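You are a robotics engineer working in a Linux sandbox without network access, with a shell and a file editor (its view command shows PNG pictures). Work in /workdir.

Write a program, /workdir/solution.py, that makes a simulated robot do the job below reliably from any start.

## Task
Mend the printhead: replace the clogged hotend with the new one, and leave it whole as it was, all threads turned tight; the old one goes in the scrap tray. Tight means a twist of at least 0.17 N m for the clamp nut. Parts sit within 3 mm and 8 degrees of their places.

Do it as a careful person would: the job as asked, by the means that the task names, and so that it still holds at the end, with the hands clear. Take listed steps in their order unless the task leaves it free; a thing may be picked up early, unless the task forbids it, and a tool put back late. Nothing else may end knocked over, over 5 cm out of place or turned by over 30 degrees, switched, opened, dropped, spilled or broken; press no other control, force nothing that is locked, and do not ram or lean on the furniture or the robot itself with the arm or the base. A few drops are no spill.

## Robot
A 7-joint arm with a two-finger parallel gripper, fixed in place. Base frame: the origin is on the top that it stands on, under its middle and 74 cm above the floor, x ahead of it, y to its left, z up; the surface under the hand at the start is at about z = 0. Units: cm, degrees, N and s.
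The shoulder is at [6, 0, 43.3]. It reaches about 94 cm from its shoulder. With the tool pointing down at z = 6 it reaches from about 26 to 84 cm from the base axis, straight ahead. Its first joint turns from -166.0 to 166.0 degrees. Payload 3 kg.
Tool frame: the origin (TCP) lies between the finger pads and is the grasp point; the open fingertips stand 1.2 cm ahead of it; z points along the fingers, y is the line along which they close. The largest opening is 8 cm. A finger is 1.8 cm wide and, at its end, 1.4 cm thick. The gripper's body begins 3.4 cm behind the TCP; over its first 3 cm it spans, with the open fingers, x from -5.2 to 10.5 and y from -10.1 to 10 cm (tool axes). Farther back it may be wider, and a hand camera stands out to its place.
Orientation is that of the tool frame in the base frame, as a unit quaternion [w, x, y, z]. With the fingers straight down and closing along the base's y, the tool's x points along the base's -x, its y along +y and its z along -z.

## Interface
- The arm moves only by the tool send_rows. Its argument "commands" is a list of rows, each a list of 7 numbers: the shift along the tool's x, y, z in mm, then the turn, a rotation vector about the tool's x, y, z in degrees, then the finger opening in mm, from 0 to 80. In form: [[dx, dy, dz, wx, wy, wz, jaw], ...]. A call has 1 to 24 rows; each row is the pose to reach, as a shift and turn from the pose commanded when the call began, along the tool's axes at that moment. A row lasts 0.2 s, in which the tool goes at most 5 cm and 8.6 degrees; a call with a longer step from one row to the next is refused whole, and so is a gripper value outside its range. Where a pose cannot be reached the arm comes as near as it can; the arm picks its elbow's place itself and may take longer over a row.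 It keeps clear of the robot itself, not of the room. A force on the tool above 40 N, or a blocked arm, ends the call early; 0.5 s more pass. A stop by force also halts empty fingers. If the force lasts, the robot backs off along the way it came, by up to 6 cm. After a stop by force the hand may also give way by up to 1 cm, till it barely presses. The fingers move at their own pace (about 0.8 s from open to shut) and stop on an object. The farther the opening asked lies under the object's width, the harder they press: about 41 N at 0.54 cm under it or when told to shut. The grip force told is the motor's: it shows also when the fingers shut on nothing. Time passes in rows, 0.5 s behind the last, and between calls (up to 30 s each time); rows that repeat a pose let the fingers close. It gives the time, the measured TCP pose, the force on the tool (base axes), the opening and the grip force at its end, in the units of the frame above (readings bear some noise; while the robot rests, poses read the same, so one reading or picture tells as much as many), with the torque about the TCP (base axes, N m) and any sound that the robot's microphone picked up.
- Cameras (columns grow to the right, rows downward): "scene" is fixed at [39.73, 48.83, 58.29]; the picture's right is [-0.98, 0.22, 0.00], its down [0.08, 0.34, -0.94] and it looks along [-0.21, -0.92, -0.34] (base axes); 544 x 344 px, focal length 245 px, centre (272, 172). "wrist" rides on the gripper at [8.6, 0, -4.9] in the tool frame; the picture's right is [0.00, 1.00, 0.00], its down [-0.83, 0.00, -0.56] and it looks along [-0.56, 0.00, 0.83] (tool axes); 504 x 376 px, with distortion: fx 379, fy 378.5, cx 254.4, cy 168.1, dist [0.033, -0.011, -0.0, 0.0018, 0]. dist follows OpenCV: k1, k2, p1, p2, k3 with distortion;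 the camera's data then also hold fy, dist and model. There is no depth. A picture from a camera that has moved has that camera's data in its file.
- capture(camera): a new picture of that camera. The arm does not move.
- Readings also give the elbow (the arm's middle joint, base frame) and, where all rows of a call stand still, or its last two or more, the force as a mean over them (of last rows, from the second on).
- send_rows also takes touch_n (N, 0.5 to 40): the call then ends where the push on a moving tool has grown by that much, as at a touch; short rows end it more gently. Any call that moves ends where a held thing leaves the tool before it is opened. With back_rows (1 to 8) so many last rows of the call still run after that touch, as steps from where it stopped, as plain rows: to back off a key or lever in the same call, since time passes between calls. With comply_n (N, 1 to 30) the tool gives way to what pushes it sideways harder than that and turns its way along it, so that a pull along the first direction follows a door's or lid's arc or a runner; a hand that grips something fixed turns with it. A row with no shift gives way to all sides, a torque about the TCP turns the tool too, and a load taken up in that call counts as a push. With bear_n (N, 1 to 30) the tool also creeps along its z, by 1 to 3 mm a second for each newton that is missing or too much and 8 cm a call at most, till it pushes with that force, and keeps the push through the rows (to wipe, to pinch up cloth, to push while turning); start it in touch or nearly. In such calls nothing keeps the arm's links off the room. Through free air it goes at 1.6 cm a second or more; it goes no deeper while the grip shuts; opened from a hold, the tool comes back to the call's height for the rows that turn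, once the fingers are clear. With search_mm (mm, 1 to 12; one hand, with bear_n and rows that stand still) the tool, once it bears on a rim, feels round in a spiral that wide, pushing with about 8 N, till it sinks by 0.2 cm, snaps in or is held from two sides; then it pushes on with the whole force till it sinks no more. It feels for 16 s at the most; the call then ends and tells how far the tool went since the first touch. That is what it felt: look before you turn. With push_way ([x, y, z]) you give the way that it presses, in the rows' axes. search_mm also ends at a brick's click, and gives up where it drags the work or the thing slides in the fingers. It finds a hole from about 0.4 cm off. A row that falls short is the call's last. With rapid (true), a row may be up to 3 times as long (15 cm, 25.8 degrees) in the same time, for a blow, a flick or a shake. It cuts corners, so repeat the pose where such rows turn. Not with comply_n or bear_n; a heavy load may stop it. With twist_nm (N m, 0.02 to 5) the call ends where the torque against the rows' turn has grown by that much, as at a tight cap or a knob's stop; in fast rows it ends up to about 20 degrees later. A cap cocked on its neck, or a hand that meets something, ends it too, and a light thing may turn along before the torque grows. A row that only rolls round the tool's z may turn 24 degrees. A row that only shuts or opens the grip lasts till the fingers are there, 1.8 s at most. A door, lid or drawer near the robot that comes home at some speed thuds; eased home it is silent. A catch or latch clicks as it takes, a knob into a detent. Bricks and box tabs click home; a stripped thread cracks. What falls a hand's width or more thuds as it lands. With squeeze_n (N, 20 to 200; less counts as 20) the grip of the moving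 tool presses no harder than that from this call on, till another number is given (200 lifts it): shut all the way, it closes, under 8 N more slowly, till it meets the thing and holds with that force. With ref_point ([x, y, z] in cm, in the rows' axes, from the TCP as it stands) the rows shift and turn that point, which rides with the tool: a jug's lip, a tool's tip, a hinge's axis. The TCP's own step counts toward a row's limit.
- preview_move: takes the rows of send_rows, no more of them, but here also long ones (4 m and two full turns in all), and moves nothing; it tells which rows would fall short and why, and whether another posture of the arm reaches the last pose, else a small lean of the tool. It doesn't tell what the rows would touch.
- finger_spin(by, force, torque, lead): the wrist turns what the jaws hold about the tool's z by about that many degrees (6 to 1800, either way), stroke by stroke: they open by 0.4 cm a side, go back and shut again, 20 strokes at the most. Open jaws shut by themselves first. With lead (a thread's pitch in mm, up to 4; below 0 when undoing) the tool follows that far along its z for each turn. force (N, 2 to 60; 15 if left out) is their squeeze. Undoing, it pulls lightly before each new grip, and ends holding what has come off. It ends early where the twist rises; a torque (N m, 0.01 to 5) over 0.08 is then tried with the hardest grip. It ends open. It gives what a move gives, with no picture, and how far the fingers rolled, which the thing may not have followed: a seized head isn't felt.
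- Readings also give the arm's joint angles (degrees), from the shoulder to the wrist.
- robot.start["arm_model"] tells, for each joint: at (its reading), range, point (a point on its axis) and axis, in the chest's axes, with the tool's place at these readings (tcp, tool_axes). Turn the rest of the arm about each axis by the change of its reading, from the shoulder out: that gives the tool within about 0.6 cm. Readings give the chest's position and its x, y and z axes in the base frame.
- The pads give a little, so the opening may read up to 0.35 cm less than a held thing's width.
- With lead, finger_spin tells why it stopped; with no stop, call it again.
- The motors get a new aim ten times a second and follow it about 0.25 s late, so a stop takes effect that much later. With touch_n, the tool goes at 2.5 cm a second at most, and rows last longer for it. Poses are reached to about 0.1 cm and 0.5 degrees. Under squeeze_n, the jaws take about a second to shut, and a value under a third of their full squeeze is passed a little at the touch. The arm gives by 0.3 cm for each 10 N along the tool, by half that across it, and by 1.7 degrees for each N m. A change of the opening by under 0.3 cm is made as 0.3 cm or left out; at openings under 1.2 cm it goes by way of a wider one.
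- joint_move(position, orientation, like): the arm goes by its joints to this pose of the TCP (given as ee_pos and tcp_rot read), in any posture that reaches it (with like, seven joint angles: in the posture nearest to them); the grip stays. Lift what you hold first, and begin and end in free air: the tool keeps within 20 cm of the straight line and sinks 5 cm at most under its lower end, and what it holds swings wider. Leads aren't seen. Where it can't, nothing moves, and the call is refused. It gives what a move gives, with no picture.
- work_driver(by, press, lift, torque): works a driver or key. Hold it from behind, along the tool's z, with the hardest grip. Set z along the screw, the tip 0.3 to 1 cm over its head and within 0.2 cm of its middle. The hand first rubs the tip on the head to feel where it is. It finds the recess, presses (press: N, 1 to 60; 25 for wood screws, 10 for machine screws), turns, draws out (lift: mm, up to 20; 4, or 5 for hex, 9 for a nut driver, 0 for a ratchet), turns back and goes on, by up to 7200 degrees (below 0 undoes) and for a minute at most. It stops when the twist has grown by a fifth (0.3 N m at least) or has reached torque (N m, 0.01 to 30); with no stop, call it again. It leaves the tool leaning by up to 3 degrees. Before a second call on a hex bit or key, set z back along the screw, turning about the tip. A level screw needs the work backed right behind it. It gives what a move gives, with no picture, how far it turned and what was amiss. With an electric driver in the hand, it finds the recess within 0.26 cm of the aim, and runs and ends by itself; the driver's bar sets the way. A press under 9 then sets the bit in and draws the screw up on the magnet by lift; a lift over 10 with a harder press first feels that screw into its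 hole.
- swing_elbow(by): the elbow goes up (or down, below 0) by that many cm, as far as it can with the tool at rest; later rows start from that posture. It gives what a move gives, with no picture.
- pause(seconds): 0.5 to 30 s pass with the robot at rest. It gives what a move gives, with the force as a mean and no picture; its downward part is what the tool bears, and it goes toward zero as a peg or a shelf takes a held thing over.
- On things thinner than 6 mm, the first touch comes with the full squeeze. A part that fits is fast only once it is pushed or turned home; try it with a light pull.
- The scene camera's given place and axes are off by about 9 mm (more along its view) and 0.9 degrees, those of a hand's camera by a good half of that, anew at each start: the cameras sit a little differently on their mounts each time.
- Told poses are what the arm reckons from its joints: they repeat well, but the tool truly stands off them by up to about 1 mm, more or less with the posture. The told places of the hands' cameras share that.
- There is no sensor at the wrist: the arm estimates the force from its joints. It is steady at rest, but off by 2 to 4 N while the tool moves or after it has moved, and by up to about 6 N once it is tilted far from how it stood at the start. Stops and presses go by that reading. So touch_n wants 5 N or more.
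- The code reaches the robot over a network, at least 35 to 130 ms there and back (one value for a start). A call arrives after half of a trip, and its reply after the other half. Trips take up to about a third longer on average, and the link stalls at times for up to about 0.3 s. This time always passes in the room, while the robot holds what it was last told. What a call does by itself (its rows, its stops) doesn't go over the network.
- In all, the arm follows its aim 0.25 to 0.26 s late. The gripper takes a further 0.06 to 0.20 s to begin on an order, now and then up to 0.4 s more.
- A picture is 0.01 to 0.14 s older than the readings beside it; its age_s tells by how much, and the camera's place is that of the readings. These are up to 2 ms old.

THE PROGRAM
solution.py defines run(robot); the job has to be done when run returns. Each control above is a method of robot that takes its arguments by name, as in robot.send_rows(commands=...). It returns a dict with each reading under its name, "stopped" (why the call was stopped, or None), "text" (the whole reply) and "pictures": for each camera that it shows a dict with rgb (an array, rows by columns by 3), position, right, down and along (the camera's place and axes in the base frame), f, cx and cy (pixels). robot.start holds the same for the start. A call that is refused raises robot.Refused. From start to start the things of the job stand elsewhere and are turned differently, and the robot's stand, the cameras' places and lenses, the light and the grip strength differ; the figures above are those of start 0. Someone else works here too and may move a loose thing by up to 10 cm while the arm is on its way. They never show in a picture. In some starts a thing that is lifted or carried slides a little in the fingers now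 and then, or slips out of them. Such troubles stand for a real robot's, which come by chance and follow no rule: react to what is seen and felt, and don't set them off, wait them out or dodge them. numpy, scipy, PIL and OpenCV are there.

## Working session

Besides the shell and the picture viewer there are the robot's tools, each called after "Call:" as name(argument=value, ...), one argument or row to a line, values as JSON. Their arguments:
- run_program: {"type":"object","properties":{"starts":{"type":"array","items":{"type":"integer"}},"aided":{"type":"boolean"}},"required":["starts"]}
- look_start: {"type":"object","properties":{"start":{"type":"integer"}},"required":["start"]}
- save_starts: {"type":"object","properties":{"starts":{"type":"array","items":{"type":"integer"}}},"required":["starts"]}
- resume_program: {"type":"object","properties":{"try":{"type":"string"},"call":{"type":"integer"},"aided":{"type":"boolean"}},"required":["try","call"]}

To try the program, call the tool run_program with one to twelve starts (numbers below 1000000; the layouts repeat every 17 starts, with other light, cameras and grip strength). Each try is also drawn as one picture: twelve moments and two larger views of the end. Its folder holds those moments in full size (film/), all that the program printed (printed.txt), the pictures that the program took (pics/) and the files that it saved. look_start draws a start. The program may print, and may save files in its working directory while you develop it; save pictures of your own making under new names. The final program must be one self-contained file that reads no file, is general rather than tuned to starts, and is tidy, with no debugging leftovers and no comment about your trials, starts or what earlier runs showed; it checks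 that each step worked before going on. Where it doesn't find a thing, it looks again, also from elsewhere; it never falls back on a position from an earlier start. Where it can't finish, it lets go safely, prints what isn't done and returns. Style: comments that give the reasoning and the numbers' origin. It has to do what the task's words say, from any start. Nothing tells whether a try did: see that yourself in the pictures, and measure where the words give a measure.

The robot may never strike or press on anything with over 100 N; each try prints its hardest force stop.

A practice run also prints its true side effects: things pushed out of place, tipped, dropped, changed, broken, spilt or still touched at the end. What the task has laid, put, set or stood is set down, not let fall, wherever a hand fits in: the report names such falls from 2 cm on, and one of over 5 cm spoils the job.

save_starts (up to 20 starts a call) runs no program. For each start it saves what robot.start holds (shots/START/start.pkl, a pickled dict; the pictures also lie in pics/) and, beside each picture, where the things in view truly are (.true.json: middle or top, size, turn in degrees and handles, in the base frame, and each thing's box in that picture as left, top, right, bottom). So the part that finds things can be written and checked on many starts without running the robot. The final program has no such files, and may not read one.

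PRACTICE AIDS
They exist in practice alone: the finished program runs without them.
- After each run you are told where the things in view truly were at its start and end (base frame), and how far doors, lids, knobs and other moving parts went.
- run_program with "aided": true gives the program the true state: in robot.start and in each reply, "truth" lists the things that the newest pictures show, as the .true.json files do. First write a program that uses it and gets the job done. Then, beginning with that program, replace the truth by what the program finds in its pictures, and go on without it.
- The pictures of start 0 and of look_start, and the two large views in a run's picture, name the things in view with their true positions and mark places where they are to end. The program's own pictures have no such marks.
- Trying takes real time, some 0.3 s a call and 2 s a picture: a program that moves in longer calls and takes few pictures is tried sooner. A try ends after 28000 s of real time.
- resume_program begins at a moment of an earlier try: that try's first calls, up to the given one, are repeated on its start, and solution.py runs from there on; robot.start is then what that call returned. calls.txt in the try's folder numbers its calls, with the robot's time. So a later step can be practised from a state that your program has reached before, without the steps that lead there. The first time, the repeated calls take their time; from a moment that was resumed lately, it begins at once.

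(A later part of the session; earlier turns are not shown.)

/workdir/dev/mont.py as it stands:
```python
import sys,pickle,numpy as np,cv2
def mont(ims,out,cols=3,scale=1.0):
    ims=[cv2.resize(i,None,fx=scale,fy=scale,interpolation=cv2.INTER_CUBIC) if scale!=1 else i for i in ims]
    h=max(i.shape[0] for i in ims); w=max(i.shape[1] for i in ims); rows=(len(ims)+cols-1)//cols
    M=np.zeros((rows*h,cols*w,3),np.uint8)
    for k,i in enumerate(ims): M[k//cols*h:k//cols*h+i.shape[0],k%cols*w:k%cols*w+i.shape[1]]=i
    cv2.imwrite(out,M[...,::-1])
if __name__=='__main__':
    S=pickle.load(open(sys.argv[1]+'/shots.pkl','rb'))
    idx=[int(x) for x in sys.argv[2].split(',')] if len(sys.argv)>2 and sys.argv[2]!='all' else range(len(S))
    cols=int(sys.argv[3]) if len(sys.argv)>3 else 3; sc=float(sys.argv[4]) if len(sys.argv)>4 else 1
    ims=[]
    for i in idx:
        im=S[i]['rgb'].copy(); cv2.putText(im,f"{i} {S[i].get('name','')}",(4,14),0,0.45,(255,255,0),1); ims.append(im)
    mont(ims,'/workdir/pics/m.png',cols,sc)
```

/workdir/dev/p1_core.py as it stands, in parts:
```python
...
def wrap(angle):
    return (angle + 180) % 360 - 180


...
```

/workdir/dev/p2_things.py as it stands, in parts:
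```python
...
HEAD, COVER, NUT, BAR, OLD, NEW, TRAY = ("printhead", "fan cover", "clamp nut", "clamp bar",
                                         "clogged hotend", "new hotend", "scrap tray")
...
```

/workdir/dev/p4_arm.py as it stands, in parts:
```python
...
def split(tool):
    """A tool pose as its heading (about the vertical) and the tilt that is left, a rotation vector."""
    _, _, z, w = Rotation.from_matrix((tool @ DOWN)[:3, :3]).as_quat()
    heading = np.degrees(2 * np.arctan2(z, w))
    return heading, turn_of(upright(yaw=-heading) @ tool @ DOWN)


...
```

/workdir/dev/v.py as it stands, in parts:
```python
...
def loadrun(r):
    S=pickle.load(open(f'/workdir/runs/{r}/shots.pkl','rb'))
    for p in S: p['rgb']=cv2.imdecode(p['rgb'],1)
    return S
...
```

Call:
run_program(
  starts=[100,101,102,103,104,105,106,107,108,109,110,111],
  aided=true,
)

```text
start 100: the program ran to its end; ended at 1004 s after 304 calls; force stops 0; side effects: none; picture: runs/029_start100/film.png
truly, at the start (base frame, cm): new hotend middle [22.4, -22.8, 1.1], turned 166.0 degrees; fan cover middle [40.0, -27.0, 5.1], turned 180.0 degrees; clogged hotend middle [40.0, -25.4, 3.3], turned 180.0 degrees; scrap tray top [69.0, -29.0, 0.4], turned 180.0 degrees; scrap tray middle [69.0, -29.0, 1.3], turned 180.0 degrees
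truly, at the end (base frame, cm): new hotend middle [40.0, -25.4, 3.3], turned -179.0 degrees; fan cover middle [40.0, -27.0, 5.1], turned 180.0 degrees; clogged hotend middle [68.6, -29.1, 1.5], turned -115.0 degrees; scrap tray top [69.1, -29.0, 0.4], turned 180.0 degrees; printhead leaflet middle [44.9, -56.9, 13.3], turned 173.0 degrees; scrap tray middle [69.1, -29.0, 1.3], turned 180.0 degrees
plan ['remove:hotc', 'install:covf']
survey [ 39.98 -27.01] 179.88 new [ 17.6  -4.1   0.  -14.1] tray [-28.7   2.    0.  179.9]
SLIP remove:hotc at [-16.3   2.3   6.2] 
 INSPECT #24 c99 clogged hotend True 2 0.5 [-12.9   2.3   1.6] [-0.1 -0.3  1. ] ok
 GRIP #24 c105 clogged hotend True 2.08 lean [-5. -0.  0.] [0.  0.4 1.1] 3.6
 there #47 c198 fan cover False [0.01] [ -0.  -20.    0.   89.9]
 there #48 c200 fan cover False [0.01] [ -0.  -20.    0.   89.9]
 FIND #48 c200 fan cover True [0.01, 0.85, 0.85] [ -5.2 -28.4   0.   90.4]
SLIP install:covf at [-2.3 -4.6 11.1] 
 INSPECT #57 c225 fan cover True 2 0.72 [  1.5 -13.8   2.7] [ 0.  1. -0.] ok
 GRIP #57 c231 fan cover True 4.9 lean [ 0. 24. -0.] [3.7  1.8  2.44] 7.0
 DOWN install:covf #57 c237 -0.84
 INSPECT #60 c245 fan cover True 3 0.74 [ -8.1 -20.1   4.6] [1. 0. 0.] ok
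 GRIP #60 c251 fan cover True 5.6 lean [ 0. 24. -0.] [3.4 0.  3.7] 7.4
 INSPECT #63 c265 fan cover True 3 0.75 [ -6. -20.   3.] [-0.  0.  1.] ok
The new hotend is in, the clamp is tight, the cover is on and the old hotend lies in the tray.
twist [126.6  92.3]

start 101: the program ran to its end; ended at 516 s after 156 calls; force stops 0; side effects: none; picture: runs/029_start101/film.png
truly, at the start (base frame, cm): new hotend middle [49.5, 9.4, 1.1], turned -159.0 degrees; fan cover middle [61.5, 16.3, 5.1], turned -135.0 degrees; clogged hotend middle [60.3, 17.4, 3.3], turned -135.0 degrees; scrap tray top [83.4, 35.4, 0.4], turned -135.0 degrees
truly, at the end (base frame, cm): new hotend middle [49.5, 9.4, 1.1], turned -159.0 degrees; clamp bar middle [71.3, 23.4, 0.5], turned 165.0 degrees; clamp nut middle [46.1, 0.6, 0.7], turned -167.0 degrees; fan cover middle [47.3, 30.4, 2.9], turned -165.0 degrees; clogged hotend middle [81.4, 34.6, 1.5], turned 117.0 degrees; scrap tray top [83.4, 35.4, 0.4], turned -135.0 degrees; scrap tray middle [83.4, 35.4, 1.3], turned -135.0 degrees; printhead leaflet middle [82.1, 1.6, 13.3], turned -147.0 degrees
plan ['remove:covf', 'install:hotn']
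survey [61.44 16.34] -134.58 new [ 13.4  -3.6   0.  -24.2] tray [ -28.6    2.2    0.  -179.9]
SLIP remove:covf at [  0.1 -20.1   6.5] 
 INSPECT #14 c44 fan cover True 2 0.7 [  0.3 -20.1   3. ] [-0.  0.  1.] ok
 there #29 c119 scrap tray False [0.0] [ -28.9    2.2    0.  -179.9]
 FIND #29 c119 scrap tray False [0.89, 0.0, 0.0] 
 FIND #30 c122 scrap tray True [0.0, 0.85, 0.85] [ -28.8    2.2    0.  -179.9]
 there #31 c125 scrap tray False [0.0] [ -28.8    2.2    0.  -179.9]
 FIND #31 c125 scrap tray False [0.85, 0.0, 0.0] 
 FIND #32 c128 scrap tray True [0.0, 0.85, 0.85] [-28.8   2.2   0.  180. ]
 there #33 c131 scrap tray False [0.0] [-28.8   2.2   0.  180. ]
 FIND #33 c131 scrap tray False [0.85, 0.0, 0.0] 
 FIND #34 c134 scrap tray True [0.0, 0.84, 0.84] [ -28.8    2.2    0.  -179.9]
 there #35 c137 scrap tray False [0.0] [ -28.8    2.2    0.  -179.9]
 FIND #35 c137 scrap tray False [0.84, 0.0, 0.0] 
 FIND #36 c140 scrap tray True [0.0, 0.85, 0.85] [ -28.8    2.1    0.  -180. ]
 there #37 c143 scrap tray False [0.0] [ -28.8    2.1    0.  -180. ]
 FIND #37 c143 scrap tray False [0.85, 0.0, 0.0] 
 FIND #38 c146 scrap tray True [0.0, 0.84, 0.85] [ -28.8    2.2    0.  -179.9]
 there #39 c149 scrap tray False [0.0] [ -28.8    2.2    0.  -179.9]
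 FIND #39 c149 scrap tray False [0.85, 0.0, 0.0] 
 FIND #40 c152 scrap tray True [0.0, 0.85, 0.85] [ -28.8    2.2    0.  -179.9]
Stopped, because the scrap tray can't be made out for sure. Not done: take out the clogged hotend; put in the new hotend; put in the clamp bar; put in the clamp nut; put in the fan cover.
twist [56.7 60. ]

start 102: the program ran to its end; ended at 351 s after 102 calls; force stops 0; side effects: none; picture: runs/029_start102/film.png
truly, at the start (base frame, cm): new hotend middle [42.4, -30.0, 1.1], turned -142.0 degrees; fan cover middle [55.0, -32.0, 5.1], turned 180.0 degrees; clogged hotend middle [55.0, -30.4, 3.3], turned 180.0 degrees; scrap tray top [84.0, -34.0, 0.4], turned 180.0 degrees; test cube middle [15.0, -66.0, 1.3], turned -160.0 degrees; test cube middle [9.0, -63.0, 1.3], turned -115.0 degrees; printed pot middle [-1.0, -67.0, 3.5], turned 180.0 degrees
truly, at the end (base frame, cm): new hotend middle [42.4, -30.0, 1.1], turned -142.0 degrees; clamp bar middle [68.9, -30.0, 0.5], turned -180.0 degrees; clamp nut middle [33.0, -30.2, 0.7], turned 135.0 degrees; fan cover middle [54.8, -12.0, 2.9], turned -180.0 degrees; clogged hotend middle [82.4, -33.4, 1.5], turned 17.0 degrees; scrap tray top [84.0, -34.0, 0.4], turned 180.0 degrees; scrap tray middle [84.0, -34.0, 1.3], turned 180.0 degrees; printhead leaflet middle [61.9, -54.9, 13.3], turned -173.0 degrees
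plan ['install:nutc', 'install:covf']
survey [ 55.   -32.02] -179.67 new [12.6 -2.   0.  37.8] tray [-28.8   2.2   0.    0.2]
 seated #10 c34 clamp nut True [0.52, 0.55]
 HELD #11 c39 clamp nut hand [-0.7 -0.1 -0.6 -0.  -0.3 -0. ] first [ 0.5 -0.  -0.6 -0.  -0.3 -0. ]
 HELD #18 c78 clogged hotend hand [-1.3  0.1  0.5  0.  -0.2 -0. ] first [-0.3  0.   0.5 -0.  -0.2 -0. ]
  PREVIEW 1 scrap (row 11: the arm is stretched; short by 1.1 cm and 0.0 degrees; no cle
 there #20 c90 scrap tray False [0.83] [-29.    2.2   0.    0. ]
 FIND #20 c90 scrap tray True [0.83, 0.83, 0.83] [-29.    2.2   0.    0. ]
 there #21 c92 scrap tray False [0.82] [-29.    2.2   0.    0.1]
 FIND #21 c92 scrap tray True [0.82, 0.81, 0.8] [-29.    2.2   0.    0.1]
 there #22 c94 scrap tray False [0.8] [-29.    2.2   0.    0.2]
 FIND #22 c94 scrap tray True [0.8, 0.79, 0.79] [-29.    2.2   0.    0.2]
 there #23 c96 scrap tray False [0.82] [-29.    2.2   0.    0.1]
 FIND #23 c96 scrap tray True [0.82, 0.82, 0.82] [-29.    2.2   0.    0.1]
 there #24 c98 scrap tray False [0.82] [-29.    2.2   0.    0.1]
 FIND #24 c98 scrap tray True [0.82, 0.8, 0.81] [-29.    2.2   0.    0.1]
 there #25 c100 scrap tray False [0.8] [-29.    2.2   0.    0. ]
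 FIND #25 c100 scrap tray True [0.8, 0.79, 0.79] [-29.    2.2   0.    0. ]
Stopped, because the scrap tray can't be made out for sure. Not done: take out the clogged hotend; put in the new hotend; put in the clamp bar; put in the clamp nut; put in the fan cover.
twist [55.2 51.9]

start 103: the program ran to its end; ended at 958 s after 302 calls; force stops 0; side effects: none; picture: runs/029_start103/film.png
truly, at the start (base frame, cm): new hotend middle [21.2, 36.5, 1.1], turned -114.0 degrees; fan cover middle [22.0, 50.0, 5.1], turned -90.0 degrees; clogged hotend middle [20.4, 50.0, 3.3], turned -90.0 degrees; scrap tray top [24.0, 79.0, 0.4], turned -90.0 degrees
truly, at the end (base frame, cm): new hotend middle [20.4, 50.0, 3.3], turned -90.0 degrees; fan cover middle [22.0, 50.0, 5.1], turned -90.0 degrees; clogged hotend middle [23.6, 77.0, 1.5], turned 169.0 degrees; scrap tray top [24.0, 79.0, 0.4], turned -90.0 degrees; printhead leaflet middle [44.3, 42.5, 13.3], turned -100.0 degrees; scrap tray middle [24.0, 79.0, 1.3], turned -90.0 degrees
plan ['install:covf', 'install:hotn']
survey [22.05 49.9 ] -90.06 new [ 13.6  -0.8   0.  -24.7] tray [ -28.7    2.1    0.  -179.6]
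 there #25 c111 new hotend False [0.0] [ 13.5  -0.9   0.  -24.4]
 there #26 c113 new hotend False [0.0] [ 13.5  -0.9   0.  -24.4]
 FIND #26 c113 new hotend True [0.0, 0.6, 0.6] [ 16.9  -6.2   0.  -27.3]
SLIP install:hotn at [ 2.4 -1.9  8.6] 
 INSPECT #35 c139 new hotend True 2 0.62 [ 2.6 -2.2  3.5] [-0.   0.1  1. ] ok
 GRIP #35 c144 new hotend True 2.15 lean [-0. -0. -0.] [ 0.   -1.96  1.1 ] 3.8
 INSPECT #38 c158 new hotend True 3 0.61 [14.  -4.   1.1] [-0.  0.  1.] ok
  PREVIEW 1 pick_up:nutc (row 9: the arm would meet the robot's body; short by 0.3 cm and 2.0 d
SLIP install:covf at [-0.9 -6.8 10.1] 
 INSPECT #65 c261 fan cover True 2 0.73 [ -2.  -12.6   3. ] [-0.  0.  1.] ok
The new hotend is in, the clamp is tight, the cover is on and the old hotend lies in the tray.
twist [121.3  71.1]

start 104: the program ran to its end; ended at 956 s after 276 calls; force stops 0; side effects: none; picture: runs/029_start104/film.png
truly, at the start (base frame, cm): new hotend middle [25.3, 31.4, 1.1], turned -117.0 degrees; fan cover middle [40.3, 37.5, 5.1], turned -135.0 degrees; clogged hotend middle [39.1, 38.6, 3.3], turned -135.0 degrees; scrap tray top [62.2, 56.6, 0.4], turned -135.0 degrees; printhead leaflet middle [66.4, 25.1, 13.3], turned -124.0 degrees; test cube middle [36.1, -14.8, 1.3], turned -115.0 degrees; test cube middle [29.7, -17.0, 1.3], turned -70.0 degrees
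truly, at the end (base frame, cm): new hotend middle [39.2, 38.7, 3.3], turned -135.0 degrees; fan cover middle [40.3, 37.5, 5.1], turned -135.0 degrees; clogged hotend middle [61.8, 55.9, 1.5], turned 132.0 degrees; scrap tray top [62.2, 56.6, 0.4], turned -135.0 degrees; printhead leaflet middle [66.4, 25.1, 13.3], turned -124.0 degrees; scrap tray middle [62.2, 56.6, 1.3], turned -135.0 degrees
plan ['remove:covf', 'remove:hotc']
survey [40.32 37.47] -135.02 new [14.9 -6.3  0.  17.6] tray [ -29.     2.1    0.  -179.6]
SLIP remove:covf at [-1.  -8.9  9. ] 
 INSPECT #14 c44 fan cover True 2 0.78 [ -1.6 -20.7   2.8] [ 0.  0. -1.] ok
 GRIP #14 c49 fan cover True 5.61 lean [-0. 24. -0.] [-3.4  0.   1.2] 7.4
 DOWN remove:covf #14 c55 -0.94
 INSPECT #17 c63 fan cover True 3 0.75 [ -2.  -19.9   4.5] [-1.  0. -0.] ok
 GRIP #17 c69 fan cover True 5.61 lean [ 0. 24.  0.] [-3.4  0.   3.7] 7.4
 DOWN remove:covf #17 c74 -0.13
 INSPECT #20 c82 fan cover True 3 0.88 [ -6.  -19.9   3. ] [0. 0. 1.] ok
 HELD #22 c89 clamp nut hand [-1.   0.   0.1 -0.   0.1 -0. ] first [ 0.2  0.   0.1 -0.   0.1 -0. ]
SLIP remove:hotc at [-0.5 -1.2  7.9] 
 INSPECT #35 c146 clogged hotend True 2 0.49 [-0.  -1.7  3.3] [-0.  0.  1.] ok
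The new hotend is in, the clamp is tight, the cover is on and the old hotend lies in the tray.
twist [78.8 70.8]

start 105: the program ran to its end; ended at 708 s after 203 calls; force stops 0; side effects: none; picture: runs/029_start105/film.png
truly, at the start (base frame, cm): new hotend middle [50.1, 10.0, 1.1], turned -108.0 degrees; fan cover middle [61.5, 16.3, 5.1], turned -135.0 degrees; clogged hotend middle [60.3, 17.4, 3.3], turned -135.0 degrees; scrap tray top [83.4, 35.4, 0.4], turned -135.0 degrees
truly, at the end (base frame, cm): new hotend middle [50.1, 10.0, 1.1], turned -108.0 degrees; clamp bar middle [71.3, 23.4, 0.5], turned 165.0 degrees; clamp nut middle [48.7, -2.2, 0.7], turned -13.0 degrees; fan cover middle [47.3, 30.4, 2.9], turned -135.0 degrees; clogged hotend middle [82.2, 34.5, 1.5], turned 115.0 degrees; scrap tray top [83.5, 35.4, 0.4], turned -135.0 degrees; scrap tray middle [83.5, 35.4, 1.3], turned -135.0 degrees
plan ['remove:barc', 'remove:nutc']
survey [61.4  16.36] -134.79 new [12.5 -3.6  0.  27.2] tray [ -28.6    2.2    0.  -179.8]
 HELD #11 c39 clamp nut hand [-1.2  0.2  0.2  0.  -0.  -0. ] first [ 0.  -0.   0.2 -0.  -0.  -0. ]
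SLIP remove:nutc at [6.7 2.6 5.3] 
 INSPECT #18 c64 clamp nut True 2 0.47 [22.7  2.2  0.6] [-0.1 -0.  -1. ] 
 GRIP #18 c69 clamp nut True 2.4 lean [-0. 18.  0.] [0.   0.   0.89] 4.0
 DOWN remove:nutc #18 c73 -1.01
 INSPECT #21 c82 clamp nut True 3 0.64 [25.2  4.6  0.7] [-0.1  0.   1. ] ok
 GRIP #21 c87 clamp nut True 2.41 lean [1. 0. 0.] [0.   0.   0.89] 4.0
 INSPECT #24 c100 clamp nut True 3 0.59 [22.1  4.   0.7] [-0.  0.  1.] ok
SLIP remove:barc at [-7.9  0.7  7.5] 
 INSPECT #29 c119 clamp bar True 16 0.61 [-9.6 -3.   1.2] [0.1 0.9 0.4] TRUE [-9.7 -2.8  0.9] tilt 174 vs 69
 INSPECT #32 c126 clamp bar True 2 0.54 [-9.7 -2.9  0.8] [0.1 0.1 1. ] ok
 GRIP #32 c131 clamp bar True 1.22 lean [ 3. -0. -0.] [-0.5  0.   0.7] 3.0
 INSPECT #35 c144 clamp bar True 3 0.55 [-11.9   2.    0.5] [0. 0. 1.] ok
 there #39 c164 scrap tray False [0.0] [ -28.9    2.1    0.  -179.8]
 FIND #39 c164 scrap tray False [0.91, 0.0, 0.0] 
 FIND #40 c167 scrap tray True [0.0, 0.84, 0.84] [ -28.7    2.1    0.  -179.9]
 there #41 c170 scrap tray False [0.0] [ -28.7    2.1    0.  -179.9]
 FIND #41 c170 scrap tray False [0.84, 0.0, 0.0] 
 FIND #42 c173 scrap tray True [0.0, 0.84, 0.84] [ -28.7    2.     0.  -179.9]
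 there #43 c176 scrap tray False [0.0] [ -28.7    2.     0.  -179.9]
 FIND #43 c176 scrap tray False [0.84, 0.0, 0.0] 
 FIND #44 c179 scrap tray True [0.0, 0.84, 0.84] [ -28.7    2.1    0.  -179.9]
 there #45 c182 scrap tray False [0.0] [ -28.7    2.1    0.  -179.9]
 FIND #45 c182 scrap tray False [0.84, 0.0, 0.0] 
 FIND #46 c185 scrap tray True [0.0, 0.83, 0.83] [ -28.7    2.1    0.  -180. ]
 there #47 c188 scrap tray False [0.0] [ -28.7    2.1    0.  -180. ]
 FIND #47 c188 scrap tray False [0.83, 0.0, 0.0] 
 FIND #48 c191 scrap tray True [0.0, 0.84, 0.84] [ -28.7    2.1    0.  -179.9]
 there #49 c194 scrap tray False [0.0] [ -28.7    2.1    0.  -179.9]
 FIND #49 c194 scrap tray False [0.84, 0.0, 0.0] 
 FIND #50 c197 scrap tray True [0.0, 0.84, 0.85] [ -28.7    2.1    0.  -179.9]
Stopped, because the scrap tray can't be made out for sure. Not done: take out the clogged hotend; put in the new hotend; put in the clamp bar; put in the clamp nut; put in the fan cover.
twist [57.7 59.9]

start 106: the program ran to its end; ended at 876 s after 268 calls; force stops 0; side effects: none; picture: runs/029_start106/film.png
truly, at the start (base frame, cm): new hotend middle [21.7, 36.8, 1.1], turned -59.0 degrees; fan cover middle [27.0, 50.0, 5.1], turned -90.0 degrees; clogged hotend middle [25.4, 50.0, 3.3], turned -90.0 degrees; scrap tray top [29.0, 79.0, 0.4], turned -90.0 degrees
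truly, at the end (base frame, cm): new hotend middle [25.4, 49.8, 3.3], turned -87.0 degrees; fan cover middle [27.0, 50.0, 5.1], turned -90.0 degrees; clogged hotend middle [28.6, 77.7, 1.5], turned 168.0 degrees; scrap tray top [29.1, 79.1, 0.4], turned -90.0 degrees; printhead leaflet middle [55.2, 56.4, 13.3], turned -95.0 degrees; scrap tray middle [29.1, 79.1, 1.3], turned -90.0 degrees
plan ['remove:covf', 'install:covf']
survey [27.03 49.98] -89.96 new [13.2 -5.3  0.  31.2] tray [ -28.9    2.2    0.  -179.8]
SLIP remove:covf at [ -2.1 -18.2   6.4] 
 INSPECT #14 c48 fan cover True 2 0.68 [ -1.1 -17.6   3. ] [-0.  0.  1.] ok
SLIP install:covf at [ -2.1 -16.4   6.4] 
 INSPECT #59 c233 fan cover True 2 0.69 [ -3.1 -16.5   3. ] [-0.  0.  1.] ok
The new hotend is in, the clamp is tight, the cover is on and the old hotend lies in the tray.
twist [72.7 69. ]

start 107: the program ran to its end; ended at 929 s after 288 calls; force stops 0; side effects: none; picture: runs/029_start107/film.png
truly, at the start (base frame, cm): new hotend middle [44.7, 3.7, 1.1], turned -161.0 degrees; fan cover middle [54.4, 16.3, 5.1], turned -135.0 degrees; clogged hotend middle [53.3, 17.4, 3.3], turned -135.0 degrees; scrap tray top [76.4, 35.4, 0.4], turned -135.0 degrees
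truly, at the end (base frame, cm): new hotend middle [53.2, 17.5, 3.3], turned -135.0 degrees; fan cover middle [54.4, 16.3, 5.1], turned -135.0 degrees; clogged hotend middle [75.5, 34.3, 1.5], turned 72.0 degrees; scrap tray top [76.4, 35.4, 0.4], turned -135.0 degrees; printhead leaflet middle [73.5, -4.3, 13.3], turned -126.0 degrees; scrap tray middle [76.4, 35.4, 1.3], turned -135.0 degrees
plan ['install:covf', 'install:hotn']
survey [54.52 16.23] -135.25 new [ 15.9   2.    0.  -25.3] tray [ -28.8    2.1    0.  -179.7]
SLIP install:hotn at [12.5  2.2  4.4] 
 INSPECT #32 c126 new hotend True 2 0.59 [11.5  3.5  1.1] [-0.  0.  1.] ok
 there #39 c151 clamp bar False [0.0] [-14.   -0.    0.    0.3]
 there #40 c153 clamp bar False [0.0] [-14.   -0.    0.    0.3]
 FIND #40 c153 clamp bar True [0.0, 0.53, 0.53] [-13.1   6.1   0.   -4.9]
 there #42 c158 clamp bar True [0.39] [-13.1   6.2   0.   -5. ]
 GRIP #42 c161 clamp bar True 6.6 lean [ 0.  0. -0.] [0.  0.  0.5] 7.4
SLIP install:covf at [ -0.6 -16.3   6.4] 
 INSPECT #64 c252 fan cover True 2 0.75 [ -1.5 -16.7   3. ] [-0.  0.  1.] ok
The new hotend is in, the clamp is tight, the cover is on and the old hotend lies in the tray.
twist [75.8 66.8]

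start 108: the program ran to its end; ended at 1100 s after 333 calls; force stops 0; side effects: none; picture: runs/029_start108/film.png
truly, at the start (base frame, cm): new hotend middle [37.2, 5.8, 1.1], turned -117.0 degrees; fan cover middle [54.4, 16.3, 5.1], turned -135.0 degrees; clogged hotend middle [53.3, 17.4, 3.3], turned -135.0 degrees; scrap tray top [76.4, 35.4, 0.4], turned -135.0 degrees; test cube middle [50.2, -36.1, 1.3], turned -115.0 degrees; printhead leaflet middle [65.6, -3.8, 13.3], turned -140.0 degrees; test cube middle [43.8, -38.2, 1.3], turned -70.0 degrees; printed pot middle [39.6, -48.1, 3.5], turned -135.0 degrees
truly, at the end (base frame, cm): new hotend middle [53.2, 17.4, 3.3], turned 135.0 degrees; fan cover middle [54.4, 16.3, 5.1], turned -135.0 degrees; clogged hotend middle [76.0, 34.9, 1.5], turned 115.0 degrees; scrap tray top [76.4, 35.4, 0.4], turned -135.0 degrees; printhead leaflet middle [65.6, -3.8, 13.3], turned -140.0 degrees; scrap tray middle [76.4, 35.4, 1.3], turned -135.0 degrees
plan ['remove:hotc', 'install:hotn']
survey [54.42 16.25] -135.08 new [19.6 -4.8  0.  17.8] tray [ -28.8    2.1    0.  -179.9]
SLIP remove:hotc at [-4.9 -0.3  7.6] 
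 INSPECT #24 c98 clogged hotend True 2 0.54 [-3.3 -2.6  3.8] [0.5 0.1 0.8] ok
 GRIP #24 c104 clogged hotend True 2.06 lean [32.  0. -0.] [0.  0.4 1.1] 3.6
  STOP install:hotn c133 [37.56, 5.64, 3.44] [1.0, -0.2, -0.3] stopped in row 7: the held thing left the tool; the commande
 INSPECT #38 c148 new hotend True 2 0.64 [19.6 -5.   1.1] [-0.  0.  1.] ok
  STOP install:hotn c159 [37.47, 5.69, 4.37] [-0.6, 0.7, -1.2] stopped in row 12: the held thing left the tool; the command
 INSPECT #47 c178 new hotend True 2 0.63 [17.9 -5.9  1.1] [-0.  0.  1.] ok
SLIP install:hotn at [-0.  -1.5  6.7] 
 INSPECT #56 c205 new hotend True 2 0.49 [ 1.  -2.9  3.5] [ 0.3 -0.1  1. ] ok
 GRIP #56 c210 new hotend True 2.06 lean [16. -0. -0.] [0.  0.4 1.1] 3.8
 INSPECT #59 c224 new hotend True 3 0.62 [-18.1  -7.9   1.1] [0. 0. 1.] ok
 HELD #76 c293 clamp nut hand [-1.1  0.  -0.   0.  -0.1  0. ] first [ 0.   0.   0.   0.  -0.1 -0. ]
The new hotend is in, the clamp is tight, the cover is on and the old hotend lies in the tray.
twist [137.8  68.4]

start 109: the program ran to its end; ended at 1024 s after 305 calls; force stops 0; side effects: none; picture: runs/029_start109/film.png
truly, at the start (base frame, cm): new hotend middle [43.7, 12.0, 1.1], turned -122.0 degrees; fan cover middle [58.0, 19.8, 5.1], turned -135.0 degrees; clogged hotend middle [56.8, 21.0, 3.3], turned -135.0 degrees; scrap tray top [79.9, 38.9, 0.4], turned -135.0 degrees
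truly, at the end (base frame, cm): new hotend middle [56.8, 21.0, 3.3], turned -45.0 degrees; fan cover middle [58.0, 19.8, 5.1], turned -134.0 degrees; clogged hotend middle [78.5, 38.0, 1.5], turned 121.0 degrees; scrap tray top [79.9, 38.9, 0.4], turned -135.0 degrees; printhead leaflet middle [74.5, 0.4, 13.3], turned -149.0 degrees; scrap tray middle [79.9, 38.9, 1.3], turned -135.0 degrees
plan ['install:hotn', 'install:nutc']
survey [58.05 19.77] -134.76 new [15.6 -4.6  0.  13.3] tray [ -28.7    2.2    0.  -179.8]
SLIP install:hotn at [ 6.6 -2.2  7.5] 
 INSPECT #32 c126 new hotend True 2 0.58 [10.7 -3.2  1.1] [0. 0. 1.] ok
 GRIP #34 c135 new hotend True 2.06 lean [ 0.  0. -0.] [0.  0.4 1.1] 3.8
SLIP install:nutc at [ 6.3  1.6 27.2] thud
 INSPECT #54 c211 clamp nut True 2 0.69 [7.  1.7 1.2] [-0.1  0.   1. ] ok
 GRIP #54 c217 clamp nut True 2.41 lean [1. 0. 0.] [0.   0.   0.89] 4.0
 INSPECT #57 c231 clamp nut True 3 0.69 [12.1  0.1  0.7] [-0.  0.  1.] ok
The new hotend is in, the clamp is tight, the cover is on and the old hotend lies in the tray.
twist [116.7  72.6]

start 110: the program ran to its end; ended at 943 s after 290 calls; force stops 0; side effects: none; picture: runs/029_start110/film.png
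truly, at the start (base frame, cm): new hotend middle [28.2, -31.0, 1.1], turned 155.0 degrees; fan cover middle [50.0, -22.0, 5.1], turned 180.0 degrees; clogged hotend middle [50.0, -20.4, 3.3], turned 180.0 degrees; scrap tray top [79.0, -24.0, 0.4], turned 180.0 degrees
truly, at the end (base frame, cm): new hotend middle [50.0, -20.3, 3.3], turned 180.0 degrees; fan cover middle [50.0, -22.0, 5.1], turned 180.0 degrees; clogged hotend middle [78.5, -24.1, 1.5], turned -152.0 degrees; scrap tray top [79.0, -24.0, 0.4], turned 180.0 degrees; printhead leaflet middle [54.6, -48.9, 13.3], turned -172.0 degrees; scrap tray middle [79.0, -24.0, 1.3], turned 180.0 degrees
plan ['remove:covf', 'remove:hotc']
survey [ 50.02 -21.98] -179.84 new [ 21.7   8.9   0.  -24.8] tray [-28.7   2.2   0.    0.3]
SLIP remove:covf at [-1.  -6.9 10.1] 
 INSPECT #14 c44 fan cover True 2 0.67 [  5.1 -20.7   2.8] [ 0. -1.  0.] ok
 GRIP #14 c50 fan cover True 4.9 lean [-0. 24.  0.] [ 3.7  -1.8   2.44] 7.0
 DOWN remove:covf #14 c54 -0.87
 INSPECT #17 c62 fan cover True 3 0.76 [ -0.  -20.    4.6] [1. 0. 0.] ok
 GRIP #17 c68 fan cover True 5.61 lean [ -0. -48.  -0.] [3.4 0.  3.7] 7.4
 INSPECT #20 c84 fan cover True 3 0.76 [ -0. -20.   3.] [0. 0. 1.] ok
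 HELD #29 c130 clogged hotend hand [-1.1 -0.2 -0.9 -0.  -0.2 -0. ] first [-0.   0.  -0.9  0.  -0.2  0. ]
SLIP remove:hotc at [-4.9 -0.3  7.6] 
 INSPECT #35 c149 clogged hotend True 2 0.55 [-12.5 -14.4   1.1] [-0.  0.  1.] ok
 HELD #38 c158 clogged hotend hand [-1.3 -0.  -0.  -0.   0.   0. ] first [-0.1 -0.  -0.  -0.   0.  -0. ]
 there #56 c222 clamp nut False [0.0] [11.9  4.   0.  -0. ]
 there #57 c224 clamp nut False [0.0] [11.9  4.   0.  -0. ]
 FIND #57 c224 clamp nut True [0.0, 0.59, 0.6] [11.4 -4.4  0.  -0. ]
The new hotend is in, the clamp is tight, the cover is on and the old hotend lies in the tray.
twist [124.8  63.1]

start 111: the program ran to its end; ended at 1036 s after 306 calls; force stops 1, the hardest at 92 N; side effects: none; picture: runs/029_start111/film.png
truly, at the start (base frame, cm): new hotend middle [35.0, -9.3, 1.1], turned -163.0 degrees; fan cover middle [47.4, 9.2, 5.1], turned -135.0 degrees; clogged hotend middle [46.2, 10.4, 3.3], turned -135.0 degrees; scrap tray top [69.3, 28.3, 0.4], turned -135.0 degrees; printhead leaflet middle [58.7, -12.8, 13.3], turned -130.0 degrees; test cube middle [43.1, -43.1, 1.3], turned -115.0 degrees
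truly, at the end (base frame, cm): new hotend middle [35.0, -9.3, 1.1], turned -163.0 degrees; clamp bar middle [48.1, 8.5, 4.6], turned -135.0 degrees; clamp nut middle [30.5, 9.6, 1.2], turned -178.0 degrees; fan cover middle [37.4, 27.6, 2.9], turned -15.0 degrees; clogged hotend middle [46.2, 10.4, 3.3], turned -135.0 degrees; scrap tray top [69.3, 28.3, 0.4], turned -135.0 degrees; printhead leaflet middle [58.7, -12.8, 13.3], turned -130.0 degrees; test cube middle [43.1, -43.1, 1.3], turned -115.0 degrees; test cube middle [36.8, -45.2, 1.3], turned -70.0 degrees
ick_up:nutc/inspect:nutc/go [55.41, -8.59, 30.3] [-141.2, -26.1, 127.6, 112.8, -164.2, -33.0, 30.1] ['out of reach, approached as far as the arm can: row 1 (row 1: joint 5, 6 at its end (1 is at the shoulder); short by 0.6 cm and 1.0 degrees)']
  REACH remove:nutc/pick_up:nutc/inspect:nutc/go [55.39, -8.61, 30.54] [-141.3, -25.3, 127.7, 113.2, -164.2, -32.6, 29.5] ['out of reach, approached as far as the arm can: row 1 (row 1: joint 5, 6 at its end (1 is at the shoulder); short by 2.3 cm and 0.0 degrees)']
  REACH remove:nutc/pick_up:nutc/inspect:nutc/go [55.38, -8.6, 30.64] [-141.2, -25.3, 127.6, 113.2, -164.3, -32.7, 29.5] ['out of reach, approached as far as the arm can: row 1 (row 1: joint 5, 6 at its end (1 is at the shoulder); short by 1.8 cm and 0.0 degrees)']
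 INSPECT #35 c157 clamp nut True 3 0.66 [11.9  2.7  1.9] [ 1.   0.  -0.1] 
  PREVIEW 1 pick_up:nutc (row 8: joint 1, 7 at its end (1 is at the shoulder); short by 2.7 cm 
 GRIP #35 c168 clamp nut False 1.44 lean [  0. -48.   0.] [0.   0.   0.89] 4.0
 INSPECT #38 c181 clamp nut True 3 0.49 [12.1  2.1  0.6] [-0.1 -0.1 -1. ] ok
 GRIP #38 c187 clamp nut False 0.0 lean [-0. 30. -0.] [0.   0.   0.15] 2.2
 INSPECT #41 c199 clamp nut True 3 0.51 [11.5  2.7  0.6] [-0.1 -0.  -1. ] 
 GRIP #41 c205 clamp nut False 0.0 lean [-3. 30. -0.] [0.   0.   0.15] 2.2
 INSPECT #44 c217 clamp nut True 3 0.49 [11.   3.9  0.6] [-0.  0. -1.] 
 INSPECT #47 c234 clamp nut True 3 0.54 [11.   3.9  0.6] [-0. -0. -1.] 
  PREVIEW 1 pick_up:nutc (row 11: the arm would meet the robot's body; short by 4.0 cm and 0.0 
 GRIP #47 c241 clamp nut True 1.47 lean [-0. 18. -0.] [0.   0.   0.15] 2.2
 DOWN remove:nutc #47 c246 -0.99
 INSPECT #50 c255 clamp nut False 3 0.29 [ 12.  -12.1   1.6] [-1.   0.  -0.2] TRUE [ 11.7 -12.2   1.2] tilt 90 vs 104
 INSPECT #56 c273 clamp nut False 2 0.27 [ 11.6 -12.3   1.2] [ 1.   0.  -0.1] ok
 INSPECT #61 c284 clamp nut False 3 0.27 [ 11.6 -12.3   1.2] [ 1.   0.  -0.1] ok
  STOP remove:nutc/park/inspect:nutc/go c300 [62.81, -30.79, 32.73] [-0.1, 1.5, 0.7] stopped in row 20: the force on the tool passed its limit at
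Stopped, because the arm was stopped on its way (stopped in row 20: the force on the tool passed its limit at 92 N (the readings are from after the stop); the commanded pose is now the measured one). Not done: take out the clamp nut; take out the clamp bar; take out the clogged hotend; put in the new hotend; put in the clamp bar; put in the clamp nut; put in the fan cover.
twist [138.3 164.3]
```

```bash
cd /workdir/dev && cut -c1-210 ../runs/029_start111/printed.txt | head -24; python3 - <<'EOF'
from v import *
S=loadrun('029_start111'); H=S[8]['places'][HEAD]
for i,p in enumerate(S):
    if i>=12: print(i,p['call'],p['name'][-22:],p['tool'][:3,3].round(0),round(wrap(split(p['tool'])[0])),np.round(p['joints']).astype(int))
EOF
tail -12 ../runs/029_start111/calls.txt
```

```text
plan ['remove:covf', 'remove:nutc']
survey [47.38  9.25] -134.86 new [ 21.8   4.4   0.  -28.9] tray [ -28.6    2.1    0.  -179.9]
SLIP remove:covf at [-1.1 -6.  11.2] 
 INSPECT #14 c45 fan cover True 2 0.64 [  2.9 -12.1   3. ] [ 0.   1.  -0.1] ok
 GRIP #14 c50 fan cover True 4.89 lean [ 8. 24. -0.] [3.7  1.8  2.44] 7.0
  PREVIEW 1 park (row 1: joint 6 at its end (1 is at the shoulder); short by 0.8 cm and
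 DOWN remove:covf #14 c57 -0.87
 INSPECT #17 c65 fan cover True 3 0.68 [ -8.1 -20.    4.6] [ 1. -0.  0.] ok
 GRIP #17 c71 fan cover True 5.61 lean [-0. 24.  0.] [3.4 0.  3.7] 7.4
 INSPECT #20 c84 fan cover True 3 0.73 [ -6. -20.   3.] [0. 0. 1.] ok
SLIP remove:nutc at [ 8.6 -0.2  4. ] 
 INSPECT #26 c109 clamp nut True 16 0.56 [12.3  3.6  0.7] [-0.  0.  1.] TRUE [12.5  3.5  0.7] tilt 180 vs 0
 INSPECT #29 c116 clamp nut True 2 0.73 [12.4  3.5  0.5] [-0.1 -0.1  1. ] TRUE [12.5  3.5  0.7] tilt 180 vs 9
 GRIP #29 c121 clamp nut True 2.4 lean [ 2. -0. -0.] [0.   0.   0.89] 4.0
 DOWN remove:nutc #29 c127 -0.19
 INSPECT #32 c135 clamp nut True 3 0.51 [12.1  2.   0.6] [-0. -0. -1.] 
  PREVIEW 1 pick_up:nutc (row 8: joint 6 at its end (1 is at the shoulder); short by 1.5 cm and
  REACH remove:nutc/pick_up:nutc/inspect:nutc/go [54.29, -0.53, 31.76] [-123.7, -23.2, 119.1, 117.2, -162.9, -32.6, -93.1] ['out of reach, approached as far as the arm can: row 19 (row 19: joint 5, 6 at its end
  REACH remove:nutc/pick_up:nutc/inspect:nutc/go [54.57, -0.81, 32.01] [-125.9, -22.4, 120.8, 116.7, -163.1, -32.8, -97.2] ['out of reach, approached as far as the arm can: row 1 (row 1: joint 5, 6 at its end (
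  REACH remove:nutc/pick_up:nutc/inspect:nutc/go [54.54, -0.78, 32.06] [-125.6, -22.4, 120.6, 116.7, -163.1, -32.8, -97.0] ['out of reach, approached as far as the arm can: row 1 (row 1: joint 5, 6 at its end (
  REACH remove:nutc/pick_up:nutc/inspect:nutc/go [52.14, -0.73, 31.19] [-125.5, -19.7, 120.8, 120.5, -163.6, -32.8, -53.3] ['out of reach, approached as far as the arm can: row 9 (row 9: joint 5, 6 at its end (
  REACH remove:nutc/pick_up:nutc/inspect:nutc/go [51.54, -4.92, 29.88] [-128.7, -23.1, 119.7, 120.6, -164.0, -32.4, 12.0] ['out of reach, approached as far as the arm can: row 12 (row 12: joint 5, 6 at its end 
  REACH remove:nutc/pick_up:nutc/inspect:nutc/go [55.56, -8.67, 28.95] [-143.6, -27.9, 130.0, 112.0, -163.4, -32.9, 29.6] ['out of reach, approached as far as the arm can: row 5 (row 5: joint 5, 6 at its end (1
  REACH remove:nutc/pick_up:nutc/inspect:nutc/go [55.54, -8.65, 29.19] [-143.4, -27.3, 129.7, 112.3, -163.3, -32.6, 29.4] ['out of reach, approached as far as the arm can: row 1 (row 1: joint 5, 6 at its end (1
12 41 f/recover/inspect:covf [37. 16. 15.] 171 [ 53  10 -19 164  24   7  19]
13 43 f/recover/inspect:covf [37. 16. 15.] -110 [ 32   9  -4 164   4   6 -46]
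14 45 f/recover/inspect:covf [37. 16. 15.] -30 [  14    9   10  164  -10    7 -116]
15 61 covf/park/inspect:covf [39. 29. 18.] 120 [ 65  14 -20 148  15  18  91]
16 63 covf/park/inspect:covf [39. 29. 18.] -160 [ 50  13  -8 149   6  19  17]
17 65 covf/park/inspect:covf [39. 29. 18.] -80 [ 34  13   7 149  -5  18 -56]
18 80 covf/park/inspect:covf [37. 28. 16.] 145 [ 60  14 -15 152  14  15  66]
19 82 covf/park/inspect:covf [37. 27. 16.] -135 [ 41  14   1 153  -1  14  -3]
20 84 covf/park/inspect:covf [38. 27. 16.] -55 [ 24  15  14 152 -13  14 -75]
21 86 emove:nutc/seated:nutc [48.  8. 14.] -135 [ 15  18  -3 150   5  12 -38]
22 91 ove:nutc/close_on:nutc [46.  7.  7.] -135 [ 10  32   0 148   6   1 -40]
23 96 /unscrew/close_on:nutc [46.  7.  8.] 75 [ -33   37   30  141  -74   18 -191]
24 105 c/recover/inspect:nutc [40.  5. 24.] 170 [-35 -18  50 166  28  29  -2]
25 107 c/recover/inspect:nutc [40. -1. 28.] -110 [-24 -22  25 166  16  36 -83]
26 109 c/recover/inspect:nutc [45.  1. 27.] -30 [ -13  -10   15  157    5   32 -152]
27 112 c/recover/inspect:nutc [41. -2. 13.] 120 [-32  17  18 158 -47   7  92]
28 114 c/recover/inspect:nutc [41. -2. 28.] -160 [-32 -21  33 163  19  36 -37]
29 116 c/recover/inspect:nutc [41. -2. 27.] -80 [ -20  -17   18  164   10   32 -110]
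30 131 nutc/park/inspect:nutc [40. -1. 14.] 145 [-40  17  26 160 -54   9  74]
31 133 nutc/park/inspect:nutc [40. -1. 14.] -135 [-56  20  39 158 -65  14   1]
32 135 nutc/park/inspect:nutc [41. -1. 25.] -55 [-117   39  105  162  -57   46  -88]
33 149 k_up:nutc/inspect:nutc [56. -9. 18.] -49 [-147  -40  130  117 -136  -24    5]
34 153 k_up:nutc/inspect:nutc [56. -9. 29.] -49 [-143  -27  130  112 -163  -33   30]
35 157 k_up:nutc/inspect:nutc [55. -9. 31.] -49 [-141  -25  128  113 -164  -33   30]
36 177 k_up:nutc/inspect:nutc [41. -1. 15.] 120 [ -1  10  -1 164   1   7  57]
37 179 k_up:nutc/inspect:nutc [41. -1. 15.] -160 [-18  10  10 164 -20   7  -8]
38 181 k_up:nutc/inspect:nutc [41. -2. 15.] -80 [-38  12  27 161 -35   9 -78]
39 195 k_up:nutc/inspect:nutc [40. -1. 14.] 145 [  0  13   0 164   2   3  32]
40 197 k_up:nutc/inspect:nutc [40. -1. 14.] -135 [-16  13   7 163 -28   4 -26]
41 199 k_up:nutc/inspect:nutc [41. -1. 14.] -55 [-36  16  22 160 -48   8 -92]
42 213 k_up:nutc/inspect:nutc [41. -1. 14.] 170 [ -2  13   1 163   1   4   8]
43 215 k_up:nutc/inspect:nutc [41. -1. 14.] -110 [-18  14   9 161 -28   6 -50]
44 217 k_up:nutc/inspect:nutc [42. -1. 14.] -30 [ -37   17   24  158  -48    9 -116]
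45 230 k_up:nutc/inspect:nutc [42. -1. 14.] 120 [  0  14  -1 161   2   5  58]
46 232 k_up:nutc/inspect:nutc [42. -1. 14.] -160 [-19  15  10 160 -24   6  -4]
47 234 k_up:nutc/inspect:nutc [42. -2. 14.] -80 [-37  18  24 157 -45  10 -70]
48 251 nutc/park/inspect:nutc [38. 12. 15.] 145 [-64  38  67 157 -81  35 112]
49 253 nutc/park/inspect:nutc [38. 12. 15.] -135 [-68  42  69 157 -83  39  31]
50 255 nutc/park/inspect:nutc [38. 12. 15.] -55 [-70  45  70 157 -86  42 -49]
51 258 nutc/park/inspect:nutc [36. 17. 24.] 170 [-88  32 106 163 -53  40  76]
52 264 nutc/park/inspect:nutc [39.  8. 24.] -110 [ 12 -13   1 167   1  26 -58]
53 266 nutc/park/inspect:nutc [39.  9. 24.] -30 [  24  -13  -11  167   -6   26 -131]
54 269 nutc/park/inspect:nutc [38. 13. 14.] 120 [ 31  13  -5 164  18   3  69]
55 271 nutc/park/inspect:nutc [38. 13. 14.] -160 [ 14  13   5 164 -12   3  11]
56 273 nutc/park/inspect:nutc [38. 13. 14.] -80 [ -2  14  14 162 -41   5 -48]
57 275 remove:nutc/park [37. 13. 33.] -158 [-12 -34  38 162  27  50 -20]
58 277 remove:nutc/park [40.  0. 33.] -68 [  -7  -29    9  164    6   45 -116]
59 280 nutc/park/inspect:nutc [37. 13. 14.] 145 [  0  14  13 162 -37   6  84]
60 282 nutc/park/inspect:nutc [38. 12. 14.] -135 [-18  16  25 160 -54   8  16]
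61 284 nutc/park/inspect:nutc [38. 12. 14.] -55 [-34  20  40 158 -64  14 -59]
62 286 remove:nutc/park [39.  7. 33.] -168 [-129   36  138  162  -31   51   24]
63 291 remove:nutc/park [33. 21. 33.] -142 [ 38 -28   0 163   0  45   0]
64 293 remove:nutc/park [39. -7. 33.] 167 [  4 -30 -18 163 -13  46  10]
65 296 remove:nutc/park [22. 30. 33.] -117 [ 55 -29   8 164   6  45  -4]
66 299 remove:nutc/park [ 33. -21.  33.] 143 [-12 -31 -27 163 -18  47  13]
295 1008.5 s capture
296 1014.0 s send_rows
297 1014.0 s capture
298 1019.5 s send_rows
299 1020.4 s send_rows
300 1020.5 s capture
301 1025.5 s send_rows
302 1027.7 s send_rows
303 1027.7 s capture
304 1034.5 s send_rows
305 1035.2 s send_rows
306 1036.2 s send_rows
```

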